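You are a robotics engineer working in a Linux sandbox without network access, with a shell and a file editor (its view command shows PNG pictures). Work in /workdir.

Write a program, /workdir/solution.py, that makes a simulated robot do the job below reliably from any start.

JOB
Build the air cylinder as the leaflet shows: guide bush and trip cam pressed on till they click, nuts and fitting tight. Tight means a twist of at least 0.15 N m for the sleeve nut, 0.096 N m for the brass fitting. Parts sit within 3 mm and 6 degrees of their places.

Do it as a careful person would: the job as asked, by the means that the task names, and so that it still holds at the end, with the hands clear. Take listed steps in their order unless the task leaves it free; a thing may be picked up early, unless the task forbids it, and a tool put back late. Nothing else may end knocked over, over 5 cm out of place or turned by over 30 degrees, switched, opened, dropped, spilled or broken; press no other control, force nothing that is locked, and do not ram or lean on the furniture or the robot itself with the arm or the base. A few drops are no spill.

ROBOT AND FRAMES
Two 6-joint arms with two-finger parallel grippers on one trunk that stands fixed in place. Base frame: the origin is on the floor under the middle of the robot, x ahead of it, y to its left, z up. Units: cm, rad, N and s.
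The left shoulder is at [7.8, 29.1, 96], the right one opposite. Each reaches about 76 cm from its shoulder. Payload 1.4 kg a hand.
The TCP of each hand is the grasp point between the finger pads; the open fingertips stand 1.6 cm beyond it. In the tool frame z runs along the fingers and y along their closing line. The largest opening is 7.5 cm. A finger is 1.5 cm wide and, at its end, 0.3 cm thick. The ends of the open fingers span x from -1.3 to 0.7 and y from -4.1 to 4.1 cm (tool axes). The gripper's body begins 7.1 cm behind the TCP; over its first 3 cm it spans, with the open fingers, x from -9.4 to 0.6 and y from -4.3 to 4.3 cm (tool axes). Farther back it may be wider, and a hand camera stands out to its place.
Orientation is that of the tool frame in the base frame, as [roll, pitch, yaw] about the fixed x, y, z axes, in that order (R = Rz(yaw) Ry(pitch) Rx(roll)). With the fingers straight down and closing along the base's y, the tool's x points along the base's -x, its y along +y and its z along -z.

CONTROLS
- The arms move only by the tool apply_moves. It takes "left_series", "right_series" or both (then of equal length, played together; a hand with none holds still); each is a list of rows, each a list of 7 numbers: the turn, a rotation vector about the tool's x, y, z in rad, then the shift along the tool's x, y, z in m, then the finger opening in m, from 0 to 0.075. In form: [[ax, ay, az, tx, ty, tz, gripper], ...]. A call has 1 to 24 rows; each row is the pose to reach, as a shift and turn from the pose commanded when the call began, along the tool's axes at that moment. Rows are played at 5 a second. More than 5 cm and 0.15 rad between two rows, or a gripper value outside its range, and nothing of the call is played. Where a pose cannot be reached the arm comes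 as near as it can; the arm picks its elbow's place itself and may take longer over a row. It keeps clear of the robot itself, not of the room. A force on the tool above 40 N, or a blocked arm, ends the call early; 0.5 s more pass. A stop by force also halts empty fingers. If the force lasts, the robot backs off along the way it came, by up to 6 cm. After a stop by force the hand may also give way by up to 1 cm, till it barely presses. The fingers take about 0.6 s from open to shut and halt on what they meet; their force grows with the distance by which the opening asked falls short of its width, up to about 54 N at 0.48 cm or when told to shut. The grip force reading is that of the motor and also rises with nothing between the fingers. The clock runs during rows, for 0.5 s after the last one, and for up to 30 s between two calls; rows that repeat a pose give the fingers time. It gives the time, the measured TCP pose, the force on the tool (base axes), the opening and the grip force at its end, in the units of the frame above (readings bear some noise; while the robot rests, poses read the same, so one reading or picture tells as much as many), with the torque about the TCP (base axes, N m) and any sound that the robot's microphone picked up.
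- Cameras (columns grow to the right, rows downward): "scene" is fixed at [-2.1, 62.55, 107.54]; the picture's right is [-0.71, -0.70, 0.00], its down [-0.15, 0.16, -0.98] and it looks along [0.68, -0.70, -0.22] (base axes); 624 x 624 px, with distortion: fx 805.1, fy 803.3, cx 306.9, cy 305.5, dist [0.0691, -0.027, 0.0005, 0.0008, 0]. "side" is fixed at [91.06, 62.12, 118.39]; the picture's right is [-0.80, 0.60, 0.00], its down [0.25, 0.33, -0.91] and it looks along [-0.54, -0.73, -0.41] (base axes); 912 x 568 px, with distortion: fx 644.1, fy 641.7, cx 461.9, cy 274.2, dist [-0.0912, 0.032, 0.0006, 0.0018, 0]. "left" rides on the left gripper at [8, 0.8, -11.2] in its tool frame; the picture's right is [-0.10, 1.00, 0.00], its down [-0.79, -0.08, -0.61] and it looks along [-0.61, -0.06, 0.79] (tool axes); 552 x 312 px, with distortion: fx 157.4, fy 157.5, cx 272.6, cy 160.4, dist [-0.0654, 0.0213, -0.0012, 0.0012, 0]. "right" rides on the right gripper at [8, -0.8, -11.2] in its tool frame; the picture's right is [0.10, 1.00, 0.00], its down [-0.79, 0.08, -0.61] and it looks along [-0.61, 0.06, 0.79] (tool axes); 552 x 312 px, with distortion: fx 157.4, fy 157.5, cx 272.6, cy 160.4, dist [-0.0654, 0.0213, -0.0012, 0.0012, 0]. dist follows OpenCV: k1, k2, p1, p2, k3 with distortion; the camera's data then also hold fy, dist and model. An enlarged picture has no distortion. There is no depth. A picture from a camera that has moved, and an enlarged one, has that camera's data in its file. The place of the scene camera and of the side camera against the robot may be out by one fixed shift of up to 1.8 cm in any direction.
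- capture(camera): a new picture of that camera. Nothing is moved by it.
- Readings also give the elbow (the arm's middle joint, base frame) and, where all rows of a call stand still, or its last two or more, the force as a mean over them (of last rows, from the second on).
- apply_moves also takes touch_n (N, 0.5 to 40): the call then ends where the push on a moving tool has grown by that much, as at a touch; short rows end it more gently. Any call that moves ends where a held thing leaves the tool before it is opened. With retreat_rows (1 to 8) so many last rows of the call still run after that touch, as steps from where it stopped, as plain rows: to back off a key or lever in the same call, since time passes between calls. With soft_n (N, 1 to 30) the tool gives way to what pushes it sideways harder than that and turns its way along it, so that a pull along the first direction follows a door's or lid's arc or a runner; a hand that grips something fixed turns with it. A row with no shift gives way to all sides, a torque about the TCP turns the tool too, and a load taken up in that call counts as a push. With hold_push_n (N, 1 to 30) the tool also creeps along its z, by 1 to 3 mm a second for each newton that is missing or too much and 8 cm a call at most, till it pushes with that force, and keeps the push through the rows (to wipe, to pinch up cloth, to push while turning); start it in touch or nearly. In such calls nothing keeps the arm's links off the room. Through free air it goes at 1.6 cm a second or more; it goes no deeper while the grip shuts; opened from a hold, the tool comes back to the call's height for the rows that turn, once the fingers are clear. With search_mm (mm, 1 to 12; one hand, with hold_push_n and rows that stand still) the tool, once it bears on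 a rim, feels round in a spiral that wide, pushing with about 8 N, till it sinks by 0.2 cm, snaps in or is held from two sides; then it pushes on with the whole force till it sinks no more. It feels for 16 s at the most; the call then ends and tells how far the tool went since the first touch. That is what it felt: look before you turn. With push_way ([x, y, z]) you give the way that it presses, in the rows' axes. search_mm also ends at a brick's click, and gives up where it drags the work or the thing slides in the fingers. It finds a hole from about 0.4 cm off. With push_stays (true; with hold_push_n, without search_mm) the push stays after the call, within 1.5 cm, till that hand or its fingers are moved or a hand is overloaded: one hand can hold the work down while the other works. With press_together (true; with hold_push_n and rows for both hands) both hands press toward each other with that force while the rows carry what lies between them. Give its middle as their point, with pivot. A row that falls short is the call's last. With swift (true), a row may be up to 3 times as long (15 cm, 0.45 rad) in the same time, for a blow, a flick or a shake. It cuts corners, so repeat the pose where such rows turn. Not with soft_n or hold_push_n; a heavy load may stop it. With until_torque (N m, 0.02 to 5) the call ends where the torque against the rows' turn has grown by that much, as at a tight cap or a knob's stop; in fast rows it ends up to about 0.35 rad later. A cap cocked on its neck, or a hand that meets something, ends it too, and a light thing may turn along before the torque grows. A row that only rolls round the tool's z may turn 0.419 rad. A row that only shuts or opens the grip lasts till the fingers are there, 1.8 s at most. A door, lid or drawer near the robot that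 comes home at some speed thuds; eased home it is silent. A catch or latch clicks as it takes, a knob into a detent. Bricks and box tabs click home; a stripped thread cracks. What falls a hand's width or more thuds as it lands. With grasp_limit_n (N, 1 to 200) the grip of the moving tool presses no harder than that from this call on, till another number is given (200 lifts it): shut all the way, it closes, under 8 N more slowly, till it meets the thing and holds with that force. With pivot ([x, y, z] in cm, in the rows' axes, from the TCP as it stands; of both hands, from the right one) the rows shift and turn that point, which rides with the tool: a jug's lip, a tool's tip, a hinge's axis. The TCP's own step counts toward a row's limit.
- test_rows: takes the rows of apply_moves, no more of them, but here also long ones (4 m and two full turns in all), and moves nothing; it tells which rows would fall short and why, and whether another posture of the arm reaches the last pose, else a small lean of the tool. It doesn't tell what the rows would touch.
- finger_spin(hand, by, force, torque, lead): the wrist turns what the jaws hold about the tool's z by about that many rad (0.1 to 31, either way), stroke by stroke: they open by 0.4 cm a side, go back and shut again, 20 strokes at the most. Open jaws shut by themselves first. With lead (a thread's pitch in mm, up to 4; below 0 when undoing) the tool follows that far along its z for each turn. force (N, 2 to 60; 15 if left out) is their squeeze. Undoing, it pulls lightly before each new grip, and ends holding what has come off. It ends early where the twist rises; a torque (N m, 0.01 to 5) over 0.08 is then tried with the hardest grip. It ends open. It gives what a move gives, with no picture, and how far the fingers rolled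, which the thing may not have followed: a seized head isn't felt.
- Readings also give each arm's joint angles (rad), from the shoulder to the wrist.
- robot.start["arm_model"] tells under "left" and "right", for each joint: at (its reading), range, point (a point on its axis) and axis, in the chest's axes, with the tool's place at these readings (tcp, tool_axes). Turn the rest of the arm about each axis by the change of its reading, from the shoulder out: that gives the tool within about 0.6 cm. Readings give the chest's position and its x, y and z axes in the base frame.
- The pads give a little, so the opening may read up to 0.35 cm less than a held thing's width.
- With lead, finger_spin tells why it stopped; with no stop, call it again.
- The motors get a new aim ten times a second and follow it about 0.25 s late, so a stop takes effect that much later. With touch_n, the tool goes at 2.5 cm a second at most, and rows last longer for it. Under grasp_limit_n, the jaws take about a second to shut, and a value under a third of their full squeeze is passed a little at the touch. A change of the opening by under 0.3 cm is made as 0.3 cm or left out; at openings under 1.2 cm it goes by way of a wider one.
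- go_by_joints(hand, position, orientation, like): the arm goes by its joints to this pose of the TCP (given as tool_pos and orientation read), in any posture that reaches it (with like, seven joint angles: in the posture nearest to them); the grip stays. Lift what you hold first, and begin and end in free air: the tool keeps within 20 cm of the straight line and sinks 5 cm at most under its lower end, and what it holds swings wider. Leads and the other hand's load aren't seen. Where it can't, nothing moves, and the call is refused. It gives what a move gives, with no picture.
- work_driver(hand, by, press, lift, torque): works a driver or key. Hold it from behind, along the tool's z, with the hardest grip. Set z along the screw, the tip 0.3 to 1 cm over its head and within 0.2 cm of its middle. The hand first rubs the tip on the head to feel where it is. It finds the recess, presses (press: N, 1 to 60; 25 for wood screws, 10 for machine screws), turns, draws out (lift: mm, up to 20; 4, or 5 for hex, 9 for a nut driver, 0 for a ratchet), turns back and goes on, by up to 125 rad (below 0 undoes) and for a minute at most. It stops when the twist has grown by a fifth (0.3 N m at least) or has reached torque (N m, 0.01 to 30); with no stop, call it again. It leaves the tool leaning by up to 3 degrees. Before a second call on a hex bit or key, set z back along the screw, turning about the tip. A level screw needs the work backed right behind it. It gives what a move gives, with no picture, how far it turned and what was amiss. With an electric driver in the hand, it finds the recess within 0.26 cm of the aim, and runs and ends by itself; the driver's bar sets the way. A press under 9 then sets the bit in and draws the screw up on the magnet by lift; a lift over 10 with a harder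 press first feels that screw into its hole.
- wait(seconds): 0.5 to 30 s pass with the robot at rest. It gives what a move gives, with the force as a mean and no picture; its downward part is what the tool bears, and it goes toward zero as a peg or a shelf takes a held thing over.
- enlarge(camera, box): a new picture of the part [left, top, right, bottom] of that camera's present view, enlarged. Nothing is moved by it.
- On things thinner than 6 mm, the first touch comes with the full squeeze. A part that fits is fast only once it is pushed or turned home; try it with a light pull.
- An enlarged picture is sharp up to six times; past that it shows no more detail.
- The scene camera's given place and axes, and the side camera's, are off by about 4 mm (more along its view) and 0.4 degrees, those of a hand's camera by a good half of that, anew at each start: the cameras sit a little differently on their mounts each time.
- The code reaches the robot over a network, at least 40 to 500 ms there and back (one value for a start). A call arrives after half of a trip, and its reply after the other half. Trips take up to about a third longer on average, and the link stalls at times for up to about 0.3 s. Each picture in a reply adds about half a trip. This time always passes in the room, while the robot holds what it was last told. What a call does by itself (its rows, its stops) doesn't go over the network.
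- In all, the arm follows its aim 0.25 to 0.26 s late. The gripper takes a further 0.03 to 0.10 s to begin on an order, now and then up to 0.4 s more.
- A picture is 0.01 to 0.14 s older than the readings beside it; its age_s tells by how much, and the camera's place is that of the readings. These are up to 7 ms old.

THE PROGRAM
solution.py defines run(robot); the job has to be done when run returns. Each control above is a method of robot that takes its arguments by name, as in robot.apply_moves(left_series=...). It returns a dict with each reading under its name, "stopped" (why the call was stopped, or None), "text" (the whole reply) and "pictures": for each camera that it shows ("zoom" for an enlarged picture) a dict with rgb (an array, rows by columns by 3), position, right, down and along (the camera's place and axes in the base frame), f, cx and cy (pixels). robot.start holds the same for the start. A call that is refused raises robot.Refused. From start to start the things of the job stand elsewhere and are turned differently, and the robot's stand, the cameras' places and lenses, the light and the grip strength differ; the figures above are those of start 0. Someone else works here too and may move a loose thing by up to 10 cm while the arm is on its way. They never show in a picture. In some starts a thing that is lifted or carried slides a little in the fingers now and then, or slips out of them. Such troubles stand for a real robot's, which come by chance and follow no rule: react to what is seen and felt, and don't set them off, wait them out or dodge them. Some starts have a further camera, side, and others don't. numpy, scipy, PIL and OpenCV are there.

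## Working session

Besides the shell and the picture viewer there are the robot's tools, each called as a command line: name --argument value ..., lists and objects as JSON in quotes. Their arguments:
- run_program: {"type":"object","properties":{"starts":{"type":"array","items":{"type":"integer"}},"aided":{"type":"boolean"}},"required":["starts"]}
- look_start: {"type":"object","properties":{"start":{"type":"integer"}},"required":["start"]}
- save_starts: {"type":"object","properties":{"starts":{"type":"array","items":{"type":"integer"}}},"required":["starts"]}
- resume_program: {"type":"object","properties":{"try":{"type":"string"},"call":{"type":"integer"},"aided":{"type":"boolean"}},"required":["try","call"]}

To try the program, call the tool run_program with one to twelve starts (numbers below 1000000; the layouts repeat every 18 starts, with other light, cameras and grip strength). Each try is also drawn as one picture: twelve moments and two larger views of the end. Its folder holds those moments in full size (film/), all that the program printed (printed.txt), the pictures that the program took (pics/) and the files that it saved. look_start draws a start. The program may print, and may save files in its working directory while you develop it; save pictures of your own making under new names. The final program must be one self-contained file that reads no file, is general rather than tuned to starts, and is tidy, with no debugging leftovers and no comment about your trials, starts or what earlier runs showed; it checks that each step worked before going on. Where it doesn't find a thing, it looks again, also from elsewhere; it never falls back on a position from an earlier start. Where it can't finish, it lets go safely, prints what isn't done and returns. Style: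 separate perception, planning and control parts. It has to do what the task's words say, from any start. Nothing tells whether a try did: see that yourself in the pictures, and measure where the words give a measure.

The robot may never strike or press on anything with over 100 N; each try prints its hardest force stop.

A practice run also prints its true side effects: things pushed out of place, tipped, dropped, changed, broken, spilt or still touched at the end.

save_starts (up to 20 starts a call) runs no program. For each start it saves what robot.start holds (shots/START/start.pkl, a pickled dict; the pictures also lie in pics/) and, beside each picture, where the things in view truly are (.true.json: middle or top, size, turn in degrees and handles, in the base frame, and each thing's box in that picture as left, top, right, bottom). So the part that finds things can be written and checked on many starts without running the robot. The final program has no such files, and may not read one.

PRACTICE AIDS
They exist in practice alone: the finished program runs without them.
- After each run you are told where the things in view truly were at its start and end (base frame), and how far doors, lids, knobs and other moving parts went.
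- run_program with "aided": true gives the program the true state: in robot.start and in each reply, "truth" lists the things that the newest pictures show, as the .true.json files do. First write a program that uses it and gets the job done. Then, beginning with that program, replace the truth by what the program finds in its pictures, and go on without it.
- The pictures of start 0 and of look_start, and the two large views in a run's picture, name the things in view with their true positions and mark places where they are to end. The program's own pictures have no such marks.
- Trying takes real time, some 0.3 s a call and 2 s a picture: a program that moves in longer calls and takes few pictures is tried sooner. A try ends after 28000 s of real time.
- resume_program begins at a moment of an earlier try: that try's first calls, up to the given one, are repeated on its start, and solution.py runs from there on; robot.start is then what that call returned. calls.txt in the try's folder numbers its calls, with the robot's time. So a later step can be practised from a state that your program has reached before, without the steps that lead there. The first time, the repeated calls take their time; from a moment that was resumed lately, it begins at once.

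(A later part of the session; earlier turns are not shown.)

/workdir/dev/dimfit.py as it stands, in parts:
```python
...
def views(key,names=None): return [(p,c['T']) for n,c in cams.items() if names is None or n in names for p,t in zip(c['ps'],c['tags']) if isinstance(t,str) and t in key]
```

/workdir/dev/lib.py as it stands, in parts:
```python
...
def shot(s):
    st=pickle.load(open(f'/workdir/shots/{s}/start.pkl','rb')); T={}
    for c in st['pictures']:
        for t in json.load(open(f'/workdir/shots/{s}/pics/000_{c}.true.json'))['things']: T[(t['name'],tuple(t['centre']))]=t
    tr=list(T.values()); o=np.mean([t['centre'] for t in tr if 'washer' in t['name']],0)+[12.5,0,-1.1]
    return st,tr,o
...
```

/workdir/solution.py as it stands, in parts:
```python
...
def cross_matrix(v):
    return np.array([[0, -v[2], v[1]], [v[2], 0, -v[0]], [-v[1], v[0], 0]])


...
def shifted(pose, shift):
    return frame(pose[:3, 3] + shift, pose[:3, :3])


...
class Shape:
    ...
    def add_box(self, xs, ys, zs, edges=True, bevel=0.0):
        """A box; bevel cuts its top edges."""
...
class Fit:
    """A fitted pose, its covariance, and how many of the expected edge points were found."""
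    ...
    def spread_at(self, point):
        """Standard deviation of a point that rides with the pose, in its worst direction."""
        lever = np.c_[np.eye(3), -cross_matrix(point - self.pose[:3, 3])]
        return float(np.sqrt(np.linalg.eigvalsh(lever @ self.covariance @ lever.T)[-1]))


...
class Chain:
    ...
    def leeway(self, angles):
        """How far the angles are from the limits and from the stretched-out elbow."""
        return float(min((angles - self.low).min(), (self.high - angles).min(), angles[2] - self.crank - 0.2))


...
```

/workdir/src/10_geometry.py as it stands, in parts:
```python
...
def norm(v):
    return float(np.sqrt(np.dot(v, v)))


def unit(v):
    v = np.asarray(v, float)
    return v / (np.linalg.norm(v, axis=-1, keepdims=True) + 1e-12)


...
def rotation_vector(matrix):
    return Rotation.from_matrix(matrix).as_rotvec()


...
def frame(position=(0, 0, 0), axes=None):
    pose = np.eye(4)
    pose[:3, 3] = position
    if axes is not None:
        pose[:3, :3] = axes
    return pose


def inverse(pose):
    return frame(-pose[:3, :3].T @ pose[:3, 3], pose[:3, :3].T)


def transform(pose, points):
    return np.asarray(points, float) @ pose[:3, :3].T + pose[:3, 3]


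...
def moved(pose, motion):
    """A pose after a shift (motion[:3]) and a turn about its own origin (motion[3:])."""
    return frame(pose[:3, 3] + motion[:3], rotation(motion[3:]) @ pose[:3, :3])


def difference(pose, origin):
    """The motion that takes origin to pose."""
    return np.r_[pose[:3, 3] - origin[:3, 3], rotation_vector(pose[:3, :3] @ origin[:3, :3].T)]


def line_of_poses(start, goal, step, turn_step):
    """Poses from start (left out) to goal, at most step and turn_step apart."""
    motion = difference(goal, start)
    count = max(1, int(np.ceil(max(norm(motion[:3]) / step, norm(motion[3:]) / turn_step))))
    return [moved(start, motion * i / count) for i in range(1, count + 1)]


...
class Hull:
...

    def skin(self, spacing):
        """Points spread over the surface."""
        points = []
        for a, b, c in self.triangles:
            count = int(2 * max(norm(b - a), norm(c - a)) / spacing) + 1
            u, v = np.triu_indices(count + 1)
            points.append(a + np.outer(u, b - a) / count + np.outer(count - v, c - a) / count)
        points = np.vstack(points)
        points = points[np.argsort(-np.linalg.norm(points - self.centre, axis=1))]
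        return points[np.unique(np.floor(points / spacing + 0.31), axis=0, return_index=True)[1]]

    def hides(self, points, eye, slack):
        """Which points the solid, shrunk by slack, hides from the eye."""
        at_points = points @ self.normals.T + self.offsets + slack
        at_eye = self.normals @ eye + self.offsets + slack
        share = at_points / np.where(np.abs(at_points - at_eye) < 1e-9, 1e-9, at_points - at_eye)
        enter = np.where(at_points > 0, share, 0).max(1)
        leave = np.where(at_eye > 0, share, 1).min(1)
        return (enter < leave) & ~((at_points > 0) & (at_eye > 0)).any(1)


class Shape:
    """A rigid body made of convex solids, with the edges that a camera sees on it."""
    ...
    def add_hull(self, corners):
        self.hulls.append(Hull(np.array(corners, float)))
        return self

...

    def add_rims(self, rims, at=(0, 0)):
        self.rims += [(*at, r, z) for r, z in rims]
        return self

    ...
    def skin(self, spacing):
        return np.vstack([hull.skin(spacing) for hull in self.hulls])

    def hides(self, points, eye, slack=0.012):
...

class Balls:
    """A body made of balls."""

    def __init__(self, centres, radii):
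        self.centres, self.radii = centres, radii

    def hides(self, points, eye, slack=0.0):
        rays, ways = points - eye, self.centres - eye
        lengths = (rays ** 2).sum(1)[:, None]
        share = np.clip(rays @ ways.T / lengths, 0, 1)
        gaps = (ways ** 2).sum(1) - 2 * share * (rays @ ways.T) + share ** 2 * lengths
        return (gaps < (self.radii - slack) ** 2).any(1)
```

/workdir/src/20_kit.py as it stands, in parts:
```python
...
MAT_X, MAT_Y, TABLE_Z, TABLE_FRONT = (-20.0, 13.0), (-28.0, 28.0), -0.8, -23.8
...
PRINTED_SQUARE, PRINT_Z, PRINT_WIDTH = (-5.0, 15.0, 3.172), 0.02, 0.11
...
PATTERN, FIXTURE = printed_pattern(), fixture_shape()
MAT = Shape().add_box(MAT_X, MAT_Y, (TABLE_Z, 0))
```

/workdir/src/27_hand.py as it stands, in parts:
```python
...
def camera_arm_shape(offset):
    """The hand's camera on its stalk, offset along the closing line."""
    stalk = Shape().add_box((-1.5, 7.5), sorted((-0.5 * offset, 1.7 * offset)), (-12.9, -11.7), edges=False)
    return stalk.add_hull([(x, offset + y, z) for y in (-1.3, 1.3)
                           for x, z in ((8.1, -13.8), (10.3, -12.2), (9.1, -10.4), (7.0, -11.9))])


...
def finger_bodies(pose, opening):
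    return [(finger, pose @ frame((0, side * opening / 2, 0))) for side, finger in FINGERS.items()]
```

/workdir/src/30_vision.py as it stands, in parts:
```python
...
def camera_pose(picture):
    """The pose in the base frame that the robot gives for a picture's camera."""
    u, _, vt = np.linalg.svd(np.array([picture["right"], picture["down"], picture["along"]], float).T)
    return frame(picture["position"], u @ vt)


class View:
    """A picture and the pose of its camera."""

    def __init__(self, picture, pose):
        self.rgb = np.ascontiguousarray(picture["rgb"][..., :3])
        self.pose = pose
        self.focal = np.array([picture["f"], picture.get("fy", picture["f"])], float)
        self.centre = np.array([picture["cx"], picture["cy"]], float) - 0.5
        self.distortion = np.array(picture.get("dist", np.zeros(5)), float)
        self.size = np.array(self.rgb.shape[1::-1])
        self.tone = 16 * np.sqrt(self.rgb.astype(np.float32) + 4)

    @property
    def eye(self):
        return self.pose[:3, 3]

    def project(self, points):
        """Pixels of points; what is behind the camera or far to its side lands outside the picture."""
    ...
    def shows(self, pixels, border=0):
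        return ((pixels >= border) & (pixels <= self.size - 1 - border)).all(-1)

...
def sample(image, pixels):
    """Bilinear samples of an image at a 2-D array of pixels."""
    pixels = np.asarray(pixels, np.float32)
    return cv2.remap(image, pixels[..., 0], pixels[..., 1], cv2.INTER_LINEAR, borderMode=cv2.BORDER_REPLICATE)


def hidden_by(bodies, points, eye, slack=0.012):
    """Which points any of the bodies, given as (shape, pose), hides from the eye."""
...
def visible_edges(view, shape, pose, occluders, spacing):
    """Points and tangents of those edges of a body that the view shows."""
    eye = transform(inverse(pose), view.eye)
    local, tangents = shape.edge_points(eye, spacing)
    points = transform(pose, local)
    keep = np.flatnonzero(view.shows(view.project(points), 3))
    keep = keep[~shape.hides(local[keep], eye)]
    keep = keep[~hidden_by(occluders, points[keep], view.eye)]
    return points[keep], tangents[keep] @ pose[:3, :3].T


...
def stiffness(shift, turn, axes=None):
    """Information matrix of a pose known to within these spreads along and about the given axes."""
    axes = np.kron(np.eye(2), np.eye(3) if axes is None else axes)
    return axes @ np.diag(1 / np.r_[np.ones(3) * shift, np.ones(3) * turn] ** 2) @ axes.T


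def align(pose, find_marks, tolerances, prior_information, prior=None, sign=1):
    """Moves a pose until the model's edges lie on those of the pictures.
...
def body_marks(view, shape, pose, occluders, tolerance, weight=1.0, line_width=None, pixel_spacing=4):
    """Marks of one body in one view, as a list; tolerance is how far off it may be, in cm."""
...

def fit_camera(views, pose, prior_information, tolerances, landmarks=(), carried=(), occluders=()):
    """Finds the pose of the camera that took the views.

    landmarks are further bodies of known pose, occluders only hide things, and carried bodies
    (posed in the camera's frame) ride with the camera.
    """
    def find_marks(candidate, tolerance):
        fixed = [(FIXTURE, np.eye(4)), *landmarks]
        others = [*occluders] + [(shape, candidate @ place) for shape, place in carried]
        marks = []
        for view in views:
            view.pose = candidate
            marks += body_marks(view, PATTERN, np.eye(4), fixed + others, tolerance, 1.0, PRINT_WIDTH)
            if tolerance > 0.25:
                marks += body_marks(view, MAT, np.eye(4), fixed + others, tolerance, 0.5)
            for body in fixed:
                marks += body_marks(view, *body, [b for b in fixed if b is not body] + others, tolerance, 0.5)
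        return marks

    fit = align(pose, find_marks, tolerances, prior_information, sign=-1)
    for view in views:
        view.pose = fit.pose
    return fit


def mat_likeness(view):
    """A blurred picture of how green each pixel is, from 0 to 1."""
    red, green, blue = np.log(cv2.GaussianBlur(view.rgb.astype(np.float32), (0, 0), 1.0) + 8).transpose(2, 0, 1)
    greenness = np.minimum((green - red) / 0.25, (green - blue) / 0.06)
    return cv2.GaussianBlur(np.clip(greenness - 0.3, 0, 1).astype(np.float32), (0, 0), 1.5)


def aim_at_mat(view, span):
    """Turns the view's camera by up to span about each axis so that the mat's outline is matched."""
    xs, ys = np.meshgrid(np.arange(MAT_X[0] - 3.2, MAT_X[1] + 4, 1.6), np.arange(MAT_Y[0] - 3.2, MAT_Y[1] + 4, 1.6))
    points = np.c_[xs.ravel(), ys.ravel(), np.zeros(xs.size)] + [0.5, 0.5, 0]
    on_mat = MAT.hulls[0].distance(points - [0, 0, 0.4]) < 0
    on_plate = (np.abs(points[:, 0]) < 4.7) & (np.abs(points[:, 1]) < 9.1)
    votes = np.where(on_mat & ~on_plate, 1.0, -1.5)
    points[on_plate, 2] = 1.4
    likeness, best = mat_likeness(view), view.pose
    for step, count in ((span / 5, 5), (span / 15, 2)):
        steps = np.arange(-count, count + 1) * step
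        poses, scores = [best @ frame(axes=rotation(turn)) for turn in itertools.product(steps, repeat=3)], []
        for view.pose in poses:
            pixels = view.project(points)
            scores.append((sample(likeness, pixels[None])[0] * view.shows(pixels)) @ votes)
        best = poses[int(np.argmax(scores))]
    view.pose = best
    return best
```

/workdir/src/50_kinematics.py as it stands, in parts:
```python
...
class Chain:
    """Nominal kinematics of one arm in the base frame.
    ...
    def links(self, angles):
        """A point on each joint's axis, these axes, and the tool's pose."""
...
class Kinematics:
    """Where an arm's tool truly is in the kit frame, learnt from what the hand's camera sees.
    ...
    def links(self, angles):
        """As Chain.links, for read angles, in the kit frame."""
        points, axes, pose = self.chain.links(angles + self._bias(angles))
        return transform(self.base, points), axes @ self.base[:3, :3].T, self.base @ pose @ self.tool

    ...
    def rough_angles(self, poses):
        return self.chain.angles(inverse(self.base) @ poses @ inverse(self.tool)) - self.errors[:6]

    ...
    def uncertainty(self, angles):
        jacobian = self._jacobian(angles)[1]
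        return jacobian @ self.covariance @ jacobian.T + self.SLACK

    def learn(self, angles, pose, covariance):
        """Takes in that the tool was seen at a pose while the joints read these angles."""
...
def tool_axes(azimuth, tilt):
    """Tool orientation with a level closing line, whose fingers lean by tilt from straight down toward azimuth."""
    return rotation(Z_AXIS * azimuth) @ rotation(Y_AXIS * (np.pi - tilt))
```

```bash
cd /workdir; python - <<'E'
p='src/10_geometry.py'; s=open(p).read()
s=s[:s.index('\n\nclass Balls')]
a=s.index('    def skin(self, spacing):\n        """Points spread'); b=s.index('    def hides(self, points, eye, slack):')
s=s[:a]+s[b:]
s=s.replace('''    def skin(self, spacing):
        return np.vstack([hull.skin(spacing) for hull in self.hulls])
''','''    def skin(self, spacing):
        """Points spread over the surface, with those that stand out farthest among them."""
        points = []
        for a, b, c in np.vstack([hull.triangles for hull in self.hulls]):
            count = int(2 * max(norm(b - a), norm(c - a)) / spacing) + 1
            u, v = np.triu_indices(count + 1)
            points.append(a + np.outer(u, b - a) / count + np.outer(count - v, c - a) / count)
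        points = np.vstack(points)
        points = points[np.argsort(-np.linalg.norm(points - points.mean(0), axis=1))]
        return points[np.unique(np.floor(points / spacing + 0.31), axis=0, return_index=True)[1]]
''')
s=s.replace('''    def add_rims(self''','''    def add_limb(self, start, end, radius):
        """A rod with blunt ends."""
        ball = radius * unit([way for way in itertools.product((-1, 0, 1), repeat=3) if np.count_nonzero(way) % 2])
        return self.add_hull(np.vstack([start + 1.1 * ball, end + 1.1 * ball]))

    def add_rims(self''')
open(p,'w').write(s)
E
cat > src/55_paths.py <<'E'


# =============================================================================================
# Planning: clearance and paths
# =============================================================================================

class Obstacles:
    """Bodies, given as (shape, pose), that a moving arm has to keep clear of."""

    def __init__(self, bodies):
        self.planes, boxes = [], []
        for shape, pose in bodies:
            for hull in shape.hulls:
                normals, corners = hull.normals @ pose[:3, :3].T, transform(pose, hull.corners)
                self.planes.append(np.c_[normals, hull.offsets - normals @ pose[:3, 3]].astype(np.float32))
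                boxes.append((corners.min(0), corners.max(0)))
        self.low, self.high = np.array(boxes).transpose(1, 0, 2)

    def clearance(self, clouds, enough=2.0, hopeless=0.0):
        """The least gap to clouds of balls, each given as (4 x n centres, radius), up to enough."""
        for centres, radius in clouds:
            gaps = np.maximum(self.low - centres[:3].max(1), centres[:3].min(1) - self.high).max(1) - radius
            for index in np.argsort(gaps):
                if gaps[index] >= enough or enough < hopeless:
                    break
                enough = min(enough, float((self.planes[index] @ centres).max(0).min()) - radius)
        return enough


def cloud(points):
    return np.c_[points, np.ones(len(points))].T.astype(np.float32)


def placed(pose, clouds):
    return [(pose.astype(np.float32) @ centres, radius) for centres, radius in clouds]


class ArmBody:
    """The room that one arm takes up."""

    KNEE = -2.4
    FINGER_CLOUDS = {side: [(cloud([p for p in finger.skin(0.3) if p[2] > -2.4]), 0.0),
                            (cloud([p for p in finger.skin(0.75) if p[2] < -2.2]), 0.2)]
                     for side, finger in FINGERS.items()}
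    PALM_CLOUD = (cloud([p for p in PALM.skin(0.75) if p[2] > -10.9]), 0.2)
    MOTOR_CLOUD = (cloud([(-4.4, 0, z) for z in (-11, -13, -15, -17)]), 3.1)

    def __init__(self, kinematics, camera_offset):
        self.kinematics, self.camera_arm = kinematics, camera_arm_shape(camera_offset)
        self.palm_clouds = [self.PALM_CLOUD, (cloud(self.camera_arm.skin(0.75)), 0.35), self.MOTOR_CLOUD]

    def hand_clouds(self, pose, opening):
        fingers = [placed(pose @ frame((0, side * opening / 2, 0)), clouds) for side, clouds in self.FINGER_CLOUDS.items()]
        return [*itertools.chain(*zip(*fingers)), *placed(pose, self.palm_clouds)]

    @staticmethod
    def limbs(points, axes):
        """Start, end and radius of the upper arm, the forearm, the neck and the wrist's motor."""
        return [(points[1], points[2], 4.2), (points[2], points[3], 3.6), (points[3], points[4] - 4 * axes[4], 3.6),
                (points[4] - 3 * axes[4], points[4] - 6.2 * axes[4], 3.6)]

    def clouds(self, angles, opening, load=(), pose=None):
        """The moving part of the arm; load holds clouds in the tool frame."""
        points, axes, rough_pose = self.kinematics.links(angles)
        pose = rough_pose if pose is None else pose
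        limbs = np.vstack([np.linspace(start, end, int(norm(end - start) / 3) + 2)
                           for start, end, _ in self.limbs(points, axes)[1:]])
        return [*self.hand_clouds(pose, opening), *placed(pose, load), (cloud(limbs), 3.8)]

    def hand_bodies(self, pose, opening):
        return [*finger_bodies(pose, opening), (PALM, pose), (self.camera_arm, pose)]

    def limb_bodies(self, angles):
        shape = Shape()
        for limb in self.limbs(*self.kinematics.links(angles)[:2]):
            shape.add_limb(*limb)
        return [(shape, np.eye(4))]


class PathFinder:
    """Finds ways through joint space along which clearance(angles) stays over a margin."""

    LEVERS = np.array([55, 55, 45, 26, 19, 14])

    def __init__(self, clearance, low, high):
        self.clearance, self.low, self.high = clearance, low, high
        self.random = np.random.default_rng(0)

    def length(self, a, b):
        return np.linalg.norm((b - a) * self.LEVERS, axis=-1)

    def reach(self, a, b, margin):
        """The share of the straight way from a to b that is free."""
        length, done, share = self.length(a, b) + 1e-6, 0.0, 0.0
        while True:
            gap = self.clearance(a + (b - a) * share)
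            if gap < margin:
                return done
            if share == 1:
                return 1.0
            done, share = share, min(1.0, share + max(0.6, gap - 0.6 * margin) / length)

    def path(self, start, goal, margin):
        """Corners of a way from start to goal, or None."""
        ends = min(self.clearance(start), self.clearance(goal))
        for share in (1.0, 0.6):
            allowed = share * min(margin, 0.85 * ends) if ends > 0 else ends - 0.1
            corners = self._explore(start, goal, allowed)
            if corners is not None:
                return self._shorten(corners, allowed)
        return None

    def _explore(self, start, goal, margin):
        if self.reach(start, goal, margin) == 1:
            return [start, goal]
        trees = [[[start]], [[goal]]]
        for attempt in range(250):
            spread = min(0.25 + 0.01 * attempt, 1.0)
            aim = start + (goal - start) * self.random.uniform() + self.random.normal(size=6) * spread - [0, 0.25, 0, 0, 0, 0]
            aim, ends = np.clip(aim, self.low, self.high), [None, None]
            for index in (attempt % 2, 1 - attempt % 2):
                branch = trees[index][int(np.argmin(self.length(np.array([b[-1] for b in trees[index]]), aim)))]
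                share = self.reach(branch[-1], aim, margin)
                aim = branch[-1] + (aim - branch[-1]) * share
                ends[index] = branch + [aim]
                if share > 0:
                    trees[index].append(ends[index])
            if share == 1:
                return ends[0] + ends[1][-2::-1]
        return None

    def _shorten(self, corners, margin):
        for _ in range(3):
            points = [corners[0]] + [p for a, b in zip(corners, corners[1:]) for p in ((a + b) / 2, b)]
            corners, index = [points[-1]], len(points) - 1
            while index > 0:
                index = next(i for i in range(index) if i == index - 1 or self.reach(points[i], points[index], margin) == 1)
                corners.append(points[index])
        return corners[::-1]
E
cat > src/70_arm.py <<'E'


# =============================================================================================
# Control: the arms
# =============================================================================================

class Setback(Exception):
    """A step did not go as planned."""


class Arm:
    """Moves one arm, and knows from its readings where it is."""

    ROWS_PER_CALL, TRANSIT_MARGIN = 20, 1.6

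    def __init__(self, rig, side, kit_origin):
        start = rig.robot.start
        self.rig, self.side = rig, side
        self.chain = Chain(start["arm_model"][side], np.array(start["chest position"], float))
        self.kinematics = Kinematics(self.chain, kit_origin)
        self.command, self.asked_opening = self.read_pose, FULL_OPENING
        self.mount = inverse(self.read_pose) @ camera_pose(start["pictures"][side])
        self.body = ArmBody(self.kinematics, np.copysign(0.8, self.chain.base[1]))
        self.held, self.held_pose = None, np.eye(4)

    def reading(self, name):
        return self.rig.readings[f"{self.side}_{name}"]

    @property
    def read_pose(self):
        return frame(self.reading("tool_pos"), Rotation.from_euler("xyz", self.reading("orientation")).as_matrix())

    @property
    def angles(self):
        return self.chain.angles(self.read_pose)

    @property
    def pose(self):
        return self.kinematics.pose(self.angles)

    @property
    def opening(self):
        return self.reading("grip_width")

    @property
    def load(self):
        return placed(self.held_pose, self.held.kind.clouds) if self.held else []

    def bodies(self):
        return self.body.hand_bodies(self.pose, self.opening) + self.body.limb_bodies(self.angles)

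    def play(self, commands, openings=None, **options):
        """Plays commanded poses of the base frame. Tells whether all were played."""
        openings = [self.asked_opening] * len(commands) if openings is None else openings
        for first in range(0, len(commands), self.ROWS_PER_CALL):
            batch = list(zip(commands, openings))[first:first + self.ROWS_PER_CALL]
            steps = [(inverse(self.command) @ command, opening) for command, opening in batch]
            rows = [[*rotation_vector(step[:3, :3]), *step[:3, 3] / 100, opening / 100] for step, opening in steps]
            reply = self.rig.call("apply_moves", **{f"{self.side}_series": np.array(rows).tolist()}, **options)
            self.command, self.asked_opening = batch[-1]
            if reply["stopped"] or any("out of reach" in key for key in reply):
                self.command = self.read_pose
                return False
        return True

    def command_for(self, pose):
        return self.chain.pose(self.kinematics.angles(pose))

    def sweep(self, corners, **options):
        """Goes through the corners of a way in joint space, easing in and out of each leg."""
        commands = []
        for a, b in zip(corners, corners[1:]):
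            poses = [self.chain.pose(angles) for angles in np.linspace(a, b, 9)]
            steps = np.array([difference(p, q) for p, q in zip(poses, poses[1:])])
            rows = 8 * max(np.linalg.norm(steps[:, :3], axis=1).max() / 4.0,
                           np.linalg.norm(steps[:, 3:], axis=1).max() / 0.135, np.abs(b - a).max() / 8 / 0.2)
            speeds = np.minimum(1, 0.45 * np.minimum(np.arange(1, rows + 3), np.arange(1, rows + 3)[::-1]))
            shares = np.cumsum(speeds) / speeds.sum() if rows > 0.4 else [1.0]
            commands += [self.chain.pose(a + (b - a) * share) for share in shares]
        return self.play(commands, **options)

    def travel(self, goal_angles, obstacles, opening=None):
        """Takes the arm through free air to a posture."""
        if opening is not None:
            self.set_opening(opening)
        load, width = self.load, self.opening
        finder = PathFinder(lambda angles: obstacles.clearance(self.body.clouds(angles, width, load), 5.0, -1.0),
                            self.chain.low + 0.06, self.chain.high - 0.06)
        corners = finder.path(self.angles, goal_angles, self.TRANSIT_MARGIN)
        if corners is None:
            raise Setback(f"no free way for the {self.side} arm")
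        if not self.sweep([self.chain.angles(self.command), *corners[1:]]):
            raise Setback(f"the {self.side} arm was stopped on its way")

    def glide(self, goal, step=1.0, **options):
        """Takes the tool in a straight line to a pose of the kit frame."""
        return self.play(line_of_poses(self.command, self.command_for(goal), step, 0.1), **options)

    def set_opening(self, opening, **options):
        if abs(opening - self.asked_opening) > 0.05:
            self.play([self.command], [min(opening, FULL_OPENING)], **options)


class Rig:
    """The robot with its two arms, and its latest readings."""

    def __init__(self, robot, kit_origin):
        self.robot, self.readings = robot, dict(robot.start)
        self.arms = [Arm(self, side, kit_origin) for side in ("left", "right")]

    def call(self, control, **arguments):
        reply = getattr(self.robot, control)(**arguments)
        self.readings.update(reply)
        return reply

    def other(self, arm):
        return self.arms[1 - self.arms.index(arm)]
E
python - <<'E'
exec(open('/workdir/dev/lib.py').read())
print([[c[0].shape for c in v] for v in ArmBody.FINGER_CLOUDS.values()],ArmBody.PALM_CLOUD[0].shape)
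st,tr,o=shot(9); ch=Chain(st['arm_model']['left'],np.array(st['chest position'])); K=Kinematics(ch,o); B=ArmBody(K,.8)
O=Obstacles([(FIXTURE,np.eye(4)),(MAT,np.eye(4))]); T=frame((0,0,10),tool_axes(0,.5)); q=K.angles(T)
t=time.time()
for i in range(200): c=B.clouds(q,3)
t1=time.time()
for i in range(200): g=O.clearance(c)
print(g,(t1-t)/200,(time.time()-t1)/200)
E
```

```text
[[(4, 419), (4, 282)], [(4, 407), (4, 266)]] (4, 634)
-0.23310589790344238 0.0007587981224060059 0.00026183485984802244
```

```bash
cd /workdir; python - <<'E'
p='src/30_vision.py'; s=open(p).read()
s=s.replace('''    """A picture and the pose of its camera."""

    def __init__(self, picture, pose):
        self.rgb = np.ascontiguousarray(picture["rgb"][..., :3])
        self.pose = pose
''','''    """A picture, the pose of its camera, and the robot's bodies that may stand in its way."""

    def __init__(self, camera, picture, pose, blockers=()):
        self.camera, self.pose, self.blockers = camera, pose, list(blockers)
        self.rgb = np.ascontiguousarray(picture["rgb"][..., :3])
''')
s=s.replace('''    keep = keep[~hidden_by(occluders, points[keep], view.eye)]''','''    keep = keep[~hidden_by(occluders, points[keep], view.eye)]
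    keep = keep[~hidden_by(view.blockers, points[keep], view.eye, -0.06)]''')
a=s.index('def fit_camera'); b=s.index('def mat_likeness')
s=s[:a]+'''def fit_camera(views, pose, prior_information, tolerances, landmarks=(), carried=(), occluders=()):
    """Finds the pose of the camera that took the views.

    landmarks are further bodies of known pose, occluders only hide things, and carried bodies
    (posed in the camera's frame) ride with the camera.
    """
    standing = list(views[0].blockers)

    def set_pose(candidate):
        for view in views:
            view.pose, view.blockers = candidate, standing + [(shape, candidate @ place) for shape, place in carried]

    def find_marks(candidate, tolerance):
        set_pose(candidate)
        fixed, marks = [(FIXTURE, np.eye(4)), *landmarks], []
        for view in views:
            marks += body_marks(view, PATTERN, np.eye(4), [*fixed, *occluders], tolerance, 1.0, PRINT_WIDTH)
            if tolerance > 0.25:
                marks += body_marks(view, MAT, np.eye(4), [*fixed, *occluders], tolerance, 0.5)
            for body in fixed:
                marks += body_marks(view, *body, [b for b in [*fixed, *occluders] if b is not body], tolerance, 0.5)
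        return marks

    fit = align(pose, find_marks, tolerances, prior_information, sign=-1)
    for view in views:
        view.blockers = standing
    return fit


def fit_mount(pictures, openings, mount):
    """Finds the pose of a hand's camera in the tool frame from its pictures of the fingers."""
    def find_marks(candidate, tolerance):
        return [marks for picture, opening in zip(pictures, openings) for finger in finger_bodies(np.eye(4), opening)
                for marks in body_marks(View("hand", picture, candidate), *finger, [], tolerance)]

    fits = [align(moved(mount, np.r_[mount[:3, :3] @ shift, 0, 0, 0]), find_marks, (0.5, 0.35, 0.2, 0.1, 0.05, 0.05),
                  stiffness((0.2, 0.2, 0.35), 0.004, mount[:3, :3]), mount, -1)
            for shift in ((0, 0, 0), (0.3, 0, 0), (-0.3, 0, 0), (0, 0.3, 0), (0, -0.3, 0))]
    return max(fits, key=lambda fit: fit.share)


'''+s[b:]
s=s.replace('''def aim_at_mat(view, span):''','''def find_kit(views):
    """Roughly where the kit frame's origin is, from views posed in the base frame."""
    xs, ys = np.meshgrid(np.arange(0.0, 100), np.arange(-60.0, 60), indexing="ij")
    around_x, around_y = np.meshgrid(np.arange(-25, 26), np.arange(-33, 34), indexing="ij")
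    on_mat = (around_x >= MAT_X[0]) & (around_x <= MAT_X[1]) & (around_y >= MAT_Y[0]) & (around_y <= MAT_Y[1])
    votes = np.where(on_mat, 1, -1.5).astype(np.float32)
    likenesses, best = [mat_likeness(view) for view in views], (-np.inf, None)
    for z in np.arange(62.0, 88):
        pixels = [view.project(np.stack([xs, ys, np.full(xs.shape, z)], -1)) for view in views]
        seen = np.array([sample(likeness, at) * view.shows(at) for view, likeness, at in zip(views, likenesses, pixels)])
        scores = cv2.filter2D(seen.sum(0) ** 1.5, -1, votes, borderType=cv2.BORDER_CONSTANT)
        at = np.unravel_index(scores.argmax(), scores.shape)
        if scores[at] > best[0]:
            best = scores[at], np.array([xs[at], ys[at], z])
    return best[1]


def aim_at_mat(view, span):''')
s=s.replace('''    view.pose = best
    return best''','''    return best''')
open(p,'w').write(s)
E
sed -i 's/View(st/View("x",st/' dev/lib.py
cat > /tmp/t8.py <<'E'
exec(open('/workdir/dev/lib.py').read())
for s in range(18):
    st,tr,o=shot(s); t=time.time()
    V={c:View(c,p,camera_pose(p)) for c,p in st['pictures'].items()}
    print(s,find_kit(list(V.values()))-o,find_kit([V[c] for c in V if c!='side'])-o,find_kit([V[c] for c in('left','right')])-o,round(time.time()-t,2))
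E
python /tmp/t8.py
```

```text
0 [-1.1 -1.  -0.8] [-0.1 -1.  -0.8] [-1.1 -2.   0.2] 1.1
1 [-0.1 -1.   0.2] [-0.1 -1.  -0.8] [-0.1 -1.  -1.8] 1.03
2 [ 0.9 -2.  -0.8] [-0.1 -1.  -0.8] [-3.1  0.  -2.8] 1.06
3 [-0.1  1.  -0.8] [-0.1  1.  -0.8] [-0.1  0.  -0.8] 0.96
4 [-0.1 -0.   0.2] [-0.1 -0.   0.2] [-0.1 -1.   0.2] 0.94
5 [-0.1 -1.   0.2] [ 0.9 -1.  -0.8] [ 0.9 -1.  -0.8] 0.94
6 [-0.1  1.  -0.8] [ 0.9  0.  -1.8] [ 0.9  0.  -1.8] 0.92
7 [-0.1 -1.   0.2] [-0.1 -1.  -0.8] [-0.1  0.  -0.8] 0.94
8 [-0.1  2.  -0.8] [-0.1  2.  -0.8] [-0.1  1.  -0.8] 0.95
9 [-0.1  0.   0.2] [-0.1  0.  -1.8] [-1.1  3.   0.2] 0.94
10 [0.9 0.  0.2] [-0.1  0.   0.2] [-1.1  1.   1.2] 0.93
11 [ 1.9  0.  -0.8] [ 0.9 -1.  -1.8] [-1.1  0.  -2.8] 0.97
12 [-0.1 -0.   0.2] [-0.1 -0.   0.2] [-0.1 -1.   1.2] 0.93
13 [-0.1  2.   0.2] [-0.1  1.   0.2] [0.9 1.  0.2] 0.94
14 [-0.1 -1.   0.2] [-0.1 -1.   0.2] [0.9 0.  0.2] 0.93
15 [ 0.9 -0.   0.2] [ 0.9 -0.  -0.8] [ 0.9 -1.  -1.8] 0.98
16 [-1.1 -1.   0.2] [-1.1 -0.  -0.8] [-0.1  1.  -0.8] 0.92
17 [-0.1  0.  -0.8] [-0.1 -2.  -2.8] [ 0.9 -2.  -2.8] 0.94
```

```bash
cd /workdir; cat > src/75_eyes.py <<'E'


# =============================================================================================
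# Control: taking pictures
# =============================================================================================

def narrowing(first, last):
    """Tolerances that close in from first to last."""
    count = max(2, int(np.log(max(first, last) / last) / np.log(1.7)) + 2)
    return tuple(np.geomspace(max(first, last), last, count))


def box_around(view, points):
    """The smallest sharp enlargement of a view that holds the points."""
    pixels = view.project(points)
    low, high = pixels.min(0), pixels.max(0)
    half = view.size * np.clip(((high - low) / view.size).max(), 1 / 6, 1) / 2
    middle = np.clip((low + high) / 2, half, view.size - half)
    return np.r_[middle - half, middle + half]


def tiles(view, points, zoom, most):
    """A few enlargements that together hold most of the points that a view shows."""
    pixels = view.project(points[~hidden_by(view.blockers, points, view.eye)])
    pixels, half = pixels[view.shows(pixels)], view.size / zoom / 2
    middles, boxes = np.clip(pixels, half, view.size - half), []
    while len(boxes) < most and len(pixels) > 0.04 * len(points):
        holds = (np.abs(pixels - middles[:, None]) < 0.94 * half).all(2)
        best = int(np.argmax(holds.sum(1)))
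        boxes.append(np.r_[middles[best] - half, middles[best] + half])
        pixels = pixels[~holds[best]]
    return boxes


class Eyes:
    """Takes pictures and gives them as views posed in the kit frame."""

    GOOD_SHARE = 0.42

    def __init__(self, rig, scene):
        self.rig, self.scene, self.fixed = rig, scene, {}

    def capture(self, camera):
        return self.rig.call("capture", camera=camera)["pictures"][camera]

    def enlarged_picture(self, camera, box):
        return self.rig.call("enlarge", camera=camera, box=[int(round(edge)) for edge in box])["pictures"]["zoom"]

    def enlarge(self, view, box):
        return View(view.camera, self.enlarged_picture(view.camera, box), view.pose, view.blockers)

    def robot_bodies(self):
        return [body for arm in self.rig.arms for body in arm.bodies()]

    def calibrate_mount(self, arm):
        """Finds how the hand's camera sits against the fingers."""
        layout, pictures, openings = View(arm.side, self.rig.robot.start["pictures"][arm.side], arm.mount), [], []
        for opening in (FULL_OPENING, 5.0, 2.0):
            arm.set_opening(opening)
            half = arm.opening / 2 + 1.2
            box = box_around(layout, [(0, side * half, z) for side in (-1, 1) for z in (-2, 2.6)])
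            pictures.append(self.enlarged_picture(arm.side, box))
            openings.append(arm.opening)
        arm.mount = fit_mount(pictures, openings, arm.mount).pose

    def find_pose(self, views, information, doubt, **bodies):
        """Fits the camera of views; where it may be far off, from several first guesses."""
        guess = views[0].pose
        if doubt > 1.6:
            fits = []
            for shift in ((0, 0, 0), (2, 0, 0), (-2, 0, 0), (0, 2, 0), (0, -2, 0)):
                views[0].pose = shifted(guess, shift)
                aimed = aim_at_mat(views[0], 0.12) if bodies.get("carried") else views[0].pose
                fits.append(fit_camera(views[:1], aimed, information, narrowing(2.0, 0.15), **bodies))
                if sum(fit.share > max(0.55, fits[-1].share - 0.02) for fit in fits) > 1:
                    break
            guess, doubt = max(fits, key=lambda fit: fit.share).pose, 0.4
        return fit_camera(views, guess, information, narrowing(doubt, 0.07), **bodies)

    def from_hand(self, arm, choose_boxes):
        """Views of a hand's camera: the whole picture first, then the enlargements that
        choose_boxes(view) asks for. The arm's kinematics learn from them."""
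        picture = self.capture(arm.side)
        angles, camera = arm.angles, arm.pose @ arm.mount
        own = finger_bodies(np.eye(4), arm.opening) + [(PALM, np.eye(4))]
        load = [(arm.held.kind.shape, arm.held_pose)] if arm.held else []
        others = self.rig.other(arm).bodies()
        wide = View(arm.side, picture, camera, others + [(shape, arm.pose @ place) for shape, place in own])
        views = [wide] + [self.enlarge(wide, box) for box in choose_boxes(wide)]

        lever = np.eye(6)
        lever[:3, 3:] = -cross_matrix(camera[:3, 3] - arm.pose[:3, 3])
        covariance = lever @ arm.kinematics.uncertainty(angles) @ lever.T
        doubt = 2.5 * Fit(camera, covariance, 0, 0).spread_at(camera[:3, 3] * [1, 1, 0] + 10 * camera[:3, 2] * [1, 1, 0])
        wide.blockers = others
        fit = self.find_pose(views, np.linalg.inv(covariance), doubt, **self.scene.landmarks_and_occluders(),
                             carried=[(shape, inverse(arm.mount) @ place) for shape, place in own + load])
        note("hand", arm.side, "doubt %.2f share %.2f found %d" % (doubt, fit.share, fit.found), difference(fit.pose, camera))
        if fit.share > self.GOOD_SHARE and fit.found > 40:
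            back = np.linalg.inv(lever)
            arm.kinematics.learn(angles, fit.pose @ inverse(arm.mount), back @ fit.covariance @ back.T)
        tool = arm.kinematics.pose(angles)
        for view in views:
            view.pose, view.blockers = tool @ arm.mount, others + [(shape, tool @ place) for shape, place in own]
        return views

    def calibrate_fixed(self, camera, kit_origin, area):
        """Finds the pose of a fixed camera and gives its views of the area; none where it fails."""
        picture = self.capture(camera)
        wide = View(camera, picture, shifted(camera_pose(picture), -kit_origin), self.robot_bodies())
        views = [wide] + [self.enlarge(wide, box) for box in tiles(wide, area, 2.2, 3)]
        fit = self.find_pose(views, stiffness(2.5, 0.01), 3.0)
        note("fixed", camera, "share %.2f found %d" % (fit.share, fit.found), difference(fit.pose, shifted(camera_pose(picture), -kit_origin)))
        if fit.share < self.GOOD_SHARE or fit.found < 150:
            return []
        for view in views:
            view.pose = fit.pose
        self.fixed[camera] = wide
        return views
E
cat > dev/note.py <<'E'


import time as _time, pickle
_T0 = _time.time()
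np.set_printoptions(precision=3, suppress=True, linewidth=200)
_LOG = open("log.txt", "w")


def note(*words):
    print("%6.0f" % (_time.time() - _T0), *words, file=_LOG, flush=True)


def view_dict(v):
    return dict(camera=v.camera, rgb=v.rgb, pose=v.pose, f=v.focal[0], fy=v.focal[1], cx=v.centre[0] + .5, cy=v.centre[1] + .5,
                dist=v.distortion, blockers=[([h.corners for h in s.hulls], p) for s, p in v.blockers])
E
cat >> dev/lib.py <<'E'
def note(*a): print(*a)
def dict_view(d):
    bl=[]
    for hs,p in d['blockers']:
        s=Shape()
        for h in hs: s.add_hull(h)
        bl.append((s,p))
    return View(d['camera'],d,d['pose'],bl)
E
cat > dev/e6.py <<'E'
class Scene0:
    def landmarks_and_occluders(self): return {}
def run(robot):
    origin=find_kit([View(c,p,camera_pose(p)) for c,p in robot.start['pictures'].items()]); note(origin)
    rig=Rig(robot,origin); eyes=Eyes(rig,Scene0())
    xs,ys=np.meshgrid(np.arange(-24,22,2.),np.arange(-34,35,2.)); area=np.c_[xs.ravel(),ys.ravel(),np.zeros(xs.size)]
    block=[(Shape().add_box((-25,30),(-50,60),(-1,15)),np.eye(4)),(Shape().add_box((18,40),(-25,25),(-1,28)),np.eye(4)),(Shape().add_box((-8,17.5),(-45,45),(78,88)).add_box((-5,5),(-5,5),(80,160)),frame(-origin))]
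    def go(arm,q): arm.travel(q,Obstacles(block+rig.other(arm).bodies()))
    park=lambda arm: np.array([np.copysign(0.9,arm.chain.base[1]),-0.3,1.8,1.2,0,0])
    views=[]
    for arm in rig.arms: go(arm,park(arm))
    for arm in rig.arms:
        s=np.sign(arm.chain.base[1]); x0=24-origin[0]
        for i,(p,az,tilt) in enumerate([((x0+6,14*s,29),0,0.05),((min(2,x0+20),20*s,27),-s*1.4,0.0),((min(0,x0+24),16*s,24),-0.2*s,0.25)]):
            p=np.array(p,float)
            for k in range(30):
                q=arm.kinematics.angles(frame(p,tool_axes(az,tilt)))
                if arm.kinematics.leeway(q)>0.07: break
                p=p+unit((arm.chain.base-origin-p)*[1,1,0])
            note(arm.side,p,k,q)
            go(arm,q)
            if i==0:
                m=arm.mount; eyes.calibrate_mount(arm); note('mount',difference(arm.mount,m)); arm.set_opening(7.5)
            views+=eyes.from_hand(arm,lambda v: tiles(v,area,3,4))
        go(arm,park(arm)); note(arm.kinematics.errors)
    for c in robot.start['pictures']:
        if c not in('left','right'): views+=eyes.calibrate_fixed(c,origin,area)
    sq=eyes.enlarged_picture('left',[100,100,160,160]); note(sq['rgb'].shape,sq['f']); sq=eyes.enlarged_picture('left',[100,100,140,190]); note(sq['rgb'].shape,sq['f'])
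    pickle.dump(dict(origin=origin,views=[view_dict(v) for v in views],errors=[a.kinematics.errors for a in rig.arms],truth=robot.start.get('truth')),open('survey.pkl','wb'))
    print(len(views))
E
cat src/*.py dev/note.py dev/e6.py > solution.py; python -c "
import solution"; rm -f log.txt
```

```text
(no output)
```

run_program --starts '[19,31]' --aided true

```text
start 19: the program crashed; ended at 9 s after 3 calls; force stops 0; side effects: none; picture: runs/008_start19/film.png
truly, at the start (base frame, cm): buffer ring middle [18.8, 13.9, 75.2], turned 26.0 degrees; cylinder barrel middle [37.5, 10.8, 79.0], turned -34.0 degrees; rodded piston middle [47.6, -10.3, 81.0], turned -29.0 degrees; return spring middle [51.4, 3.3, 77.8], turned 124.0 degrees; front cap middle [18.7, 22.0, 76.2], turned -102.0 degrees; nylon washer middle [26.6, 3.8, 75.9], turned -90.0 degrees; nylon washer middle [26.6, -1.4, 75.9], turned -90.0 degrees; nylon washer middle [26.6, -6.6, 75.9], turned -90.0 degrees; nylon washer middle [26.6, -11.8, 75.9], turned -90.0 degrees; guide bush middle [46.6, 21.0, 75.7], turned -66.0 degrees; sleeve nut middle [17.8, -1.6, 75.1], turned 99.0 degrees; sleeve nut middle [37.4, -18.1, 75.9], turned 34.0 degrees; sleeve nut middle [27.0, -17.6, 75.9], turned 97.0 degrees; sleeve nut middle [47.9, -28.8, 75.9], turned 121.0 degrees; trip cam middle [17.7, -13.2, 75.5], turned -163.0 degrees; brass fitting middle [47.8, -17.2, 75.7], turned 59.0 degrees
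truly, at the end (base frame, cm): buffer ring middle [18.8, 13.9, 75.2], turned 26.0 degrees; cylinder barrel middle [37.5, 10.8, 79.0], turned -34.0 degrees; rodded piston middle [47.6, -10.3, 81.0], turned -29.0 degrees; return spring middle [51.4, 3.3, 77.8], turned 124.0 degrees; front cap middle [18.7, 22.0, 76.2], turned -102.0 degrees; nylon washer middle [26.6, 3.8, 75.9], turned -90.0 degrees; nylon washer middle [26.6, -1.4, 75.9], turned -90.0 degrees; nylon washer middle [26.6, -6.6, 75.9], turned -90.0 degrees; nylon washer middle [26.6, -11.8, 75.9], turned -90.0 degrees; guide bush middle [46.6, 21.0, 75.7], turned -66.0 degrees; sleeve nut middle [17.8, -1.6, 75.1], turned 99.0 degrees; sleeve nut middle [37.4, -18.1, 75.9], turned 34.0 degrees; sleeve nut middle [27.0, -17.6, 75.9], turned 97.0 degrees; sleeve nut middle [47.9, -28.8, 75.9], turned 121.0 degrees; trip cam middle [17.7, -13.2, 75.5], turned -163.0 degrees; brass fitting middle [47.8, -17.2, 75.7], turned 59.0 degrees
Traceback (most recent call last):
  File "solution.py", line 1201, in run
    go(arm,q)
    ~~^^^^^^^
  File "solution.py", line 1188, in go
    def go(arm,q): arm.travel(q,Obstacles(block+rig.other(arm).bodies()))
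                   ~~~~~~~~~~^^^^^^^^^^^^^^^^^^^^^^^^^^^^^^^^^^^^^^^^^^^^
  File "solution.py", line 1022, in travel
    raise Setback(f"the {self.side} arm was stopped on its way")
<run_path>.Setback: the left arm was stopped on its way

start 31: the program crashed; ended at 10 s after 3 calls; force stops 0; side effects: none; picture: runs/008_start31/film.png
truly, at the start (base frame, cm): buffer ring middle [41.9, -11.9, 75.3], turned -44.0 degrees; cylinder barrel middle [69.4, -5.3, 79.0], turned -180.0 degrees; rodded piston middle [62.4, 6.8, 81.0], turned -47.0 degrees; return spring middle [66.7, -22.3, 77.8], turned -157.0 degrees; front cap middle [54.1, 1.0, 76.4], turned -90.0 degrees; nylon washer middle [46.6, -6.2, 75.9], turned -90.0 degrees; nylon washer middle [46.6, -11.4, 75.9], turned -90.0 degrees; nylon washer middle [46.6, -16.6, 75.9], turned -90.0 degrees; nylon washer middle [46.6, -21.8, 75.9], turned -90.0 degrees; guide bush middle [35.4, 9.8, 74.9], turned -79.0 degrees; sleeve nut middle [45.2, -2.8, 75.9], turned -5.0 degrees; sleeve nut middle [50.3, -13.3, 75.9], turned 164.0 degrees; sleeve nut middle [49.1, -26.0, 75.9], turned 167.0 degrees; sleeve nut middle [46.1, -33.4, 75.9], turned 44.0 degrees; trip cam middle [56.8, -38.9, 76.0], turned -123.0 degrees; brass fitting middle [70.1, -26.6, 75.7], turned -53.0 degrees
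truly, at the end (base frame, cm): buffer ring middle [41.9, -11.9, 75.3], turned -44.0 degrees; cylinder barrel middle [69.4, -5.3, 79.0], turned -180.0 degrees; rodded piston middle [62.4, 6.8, 81.0], turned -47.0 degrees; return spring middle [66.7, -22.3, 77.8], turned -157.0 degrees; front cap middle [54.1, 1.0, 76.4], turned -90.0 degrees; nylon washer middle [46.6, -6.2, 75.9], turned -90.0 degrees; nylon washer middle [46.6, -11.4, 75.9], turned -90.0 degrees; nylon washer middle [46.6, -16.6, 75.9], turned -90.0 degrees; nylon washer middle [46.6, -21.8, 75.9], turned -90.0 degrees; guide bush middle [35.4, 9.8, 74.9], turned -79.0 degrees; sleeve nut middle [45.2, -2.8, 75.9], turned -5.0 degrees; sleeve nut middle [50.3, -13.3, 75.9], turned 164.0 degrees; sleeve nut middle [49.1, -26.0, 75.9], turned 167.0 degrees; sleeve nut middle [46.1, -33.4, 75.9], turned 44.0 degrees; trip cam middle [56.8, -38.9, 76.0], turned -123.0 degrees; brass fitting middle [70.1, -26.6, 75.7], turned -53.0 degrees
Traceback (most recent call last):
  File "solution.py", line 1201, in run
    go(arm,q)
    ~~^^^^^^^
  File "solution.py", line 1188, in go
    def go(arm,q): arm.travel(q,Obstacles(block+rig.other(arm).bodies()))
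                   ~~~~~~~~~~^^^^^^^^^^^^^^^^^^^^^^^^^^^^^^^^^^^^^^^^^^^^
  File "solution.py", line 1022, in travel
    raise Setback(f"the {self.side} arm was stopped on its way")
<run_path>.Setback: the left arm was stopped on its way
```

```bash
cd /workdir; cat > src/58_viewpoints.py <<'E'


def leeway_cost(leeway):
    """Grows as a posture nears the joints' limits, and is endless at them."""
    return np.where(leeway > 0.05, 4 * np.maximum(0.25 - leeway, 0), np.inf)


def viewpoint(body, mount, target, distance, direction_cost, obstacles, occluders):
    """A free posture from which a hand's camera sees the target past its fingers, or None.

    direction_cost rates the directions from the camera to the target.
    """
    axes = np.array([tool_axes(azimuth, tilt) for azimuth in np.radians(np.arange(0, 360, 15))
                     for tilt in (-0.3, 0, 0.2, 0.4, 0.6, 0.9)])
    rays = unit([(x, y, 1) for x, y in ((0, -0.25), (0, -0.6), (-0.7, -0.6), (0.7, -0.6), (-0.7, -0.2), (0.7, -0.2))])
    stretches = np.array([0.85, 1.0, 1.2, 1.5])
    which, ray, stretch = np.indices((len(axes), len(rays), len(stretches))).reshape(3, -1)
    directions = np.einsum("nij,nj->ni", axes[which], rays[ray] @ mount[:3, :3].T)
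    eyes = target - directions * distance * stretches[stretch, None]
    poses = np.tile(np.eye(4), (len(which), 1, 1))
    poses[:, :3, :3], poses[:, :3, 3] = axes[which], eyes - axes[which] @ mount[:3, 3]
    angles = body.kinematics.rough_angles(poses)
    costs = (direction_cost(directions) + np.abs(np.log(stretches[stretch])) + 0.15 * np.abs(rays[ray, 0])
             + leeway_cost(body.kinematics.leeway(angles) - 0.03))
    for index in np.argsort(costs)[:np.isfinite(costs).sum()][:400]:
        if (obstacles.clearance(body.clouds(angles[index], FULL_OPENING), 3.1, 3.0) > 3.0
                and not hidden_by(occluders, target[None], eyes[index], -0.3)[0]):
            return angles[index]
    return None
E
python - <<'E'
p='/workdir/dev/e6.py'; s=open(p).read()
a=s.index("        s=np.sign(arm.chain.base[1]); x0"); b=s.index("            go(arm,q)")
s=s[:a]+'''        s=np.sign(arm.chain.base[1])
        for i,(p,d) in enumerate([((-12,16*s,0),(.35,-.1*s,-1)),((0,16*s,0),(.1,-.6*s,-1)),((6,14*s,0),(.7,.1*s,-1))]):
            q=viewpoint(arm.body,arm.mount,np.array(p,float),38,lambda D: 1.5*np.linalg.norm(D-unit(d),axis=1),Obstacles(block+rig.other(arm).bodies()),[])
            note(arm.side,p,q,(arm.kinematics.pose(q)@arm.mount)[:3,3])
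'''+s[b:]
open(p,'w').write(s)
E
cat src/*.py dev/note.py dev/e6.py > solution.py
```

```text
(no output)
```

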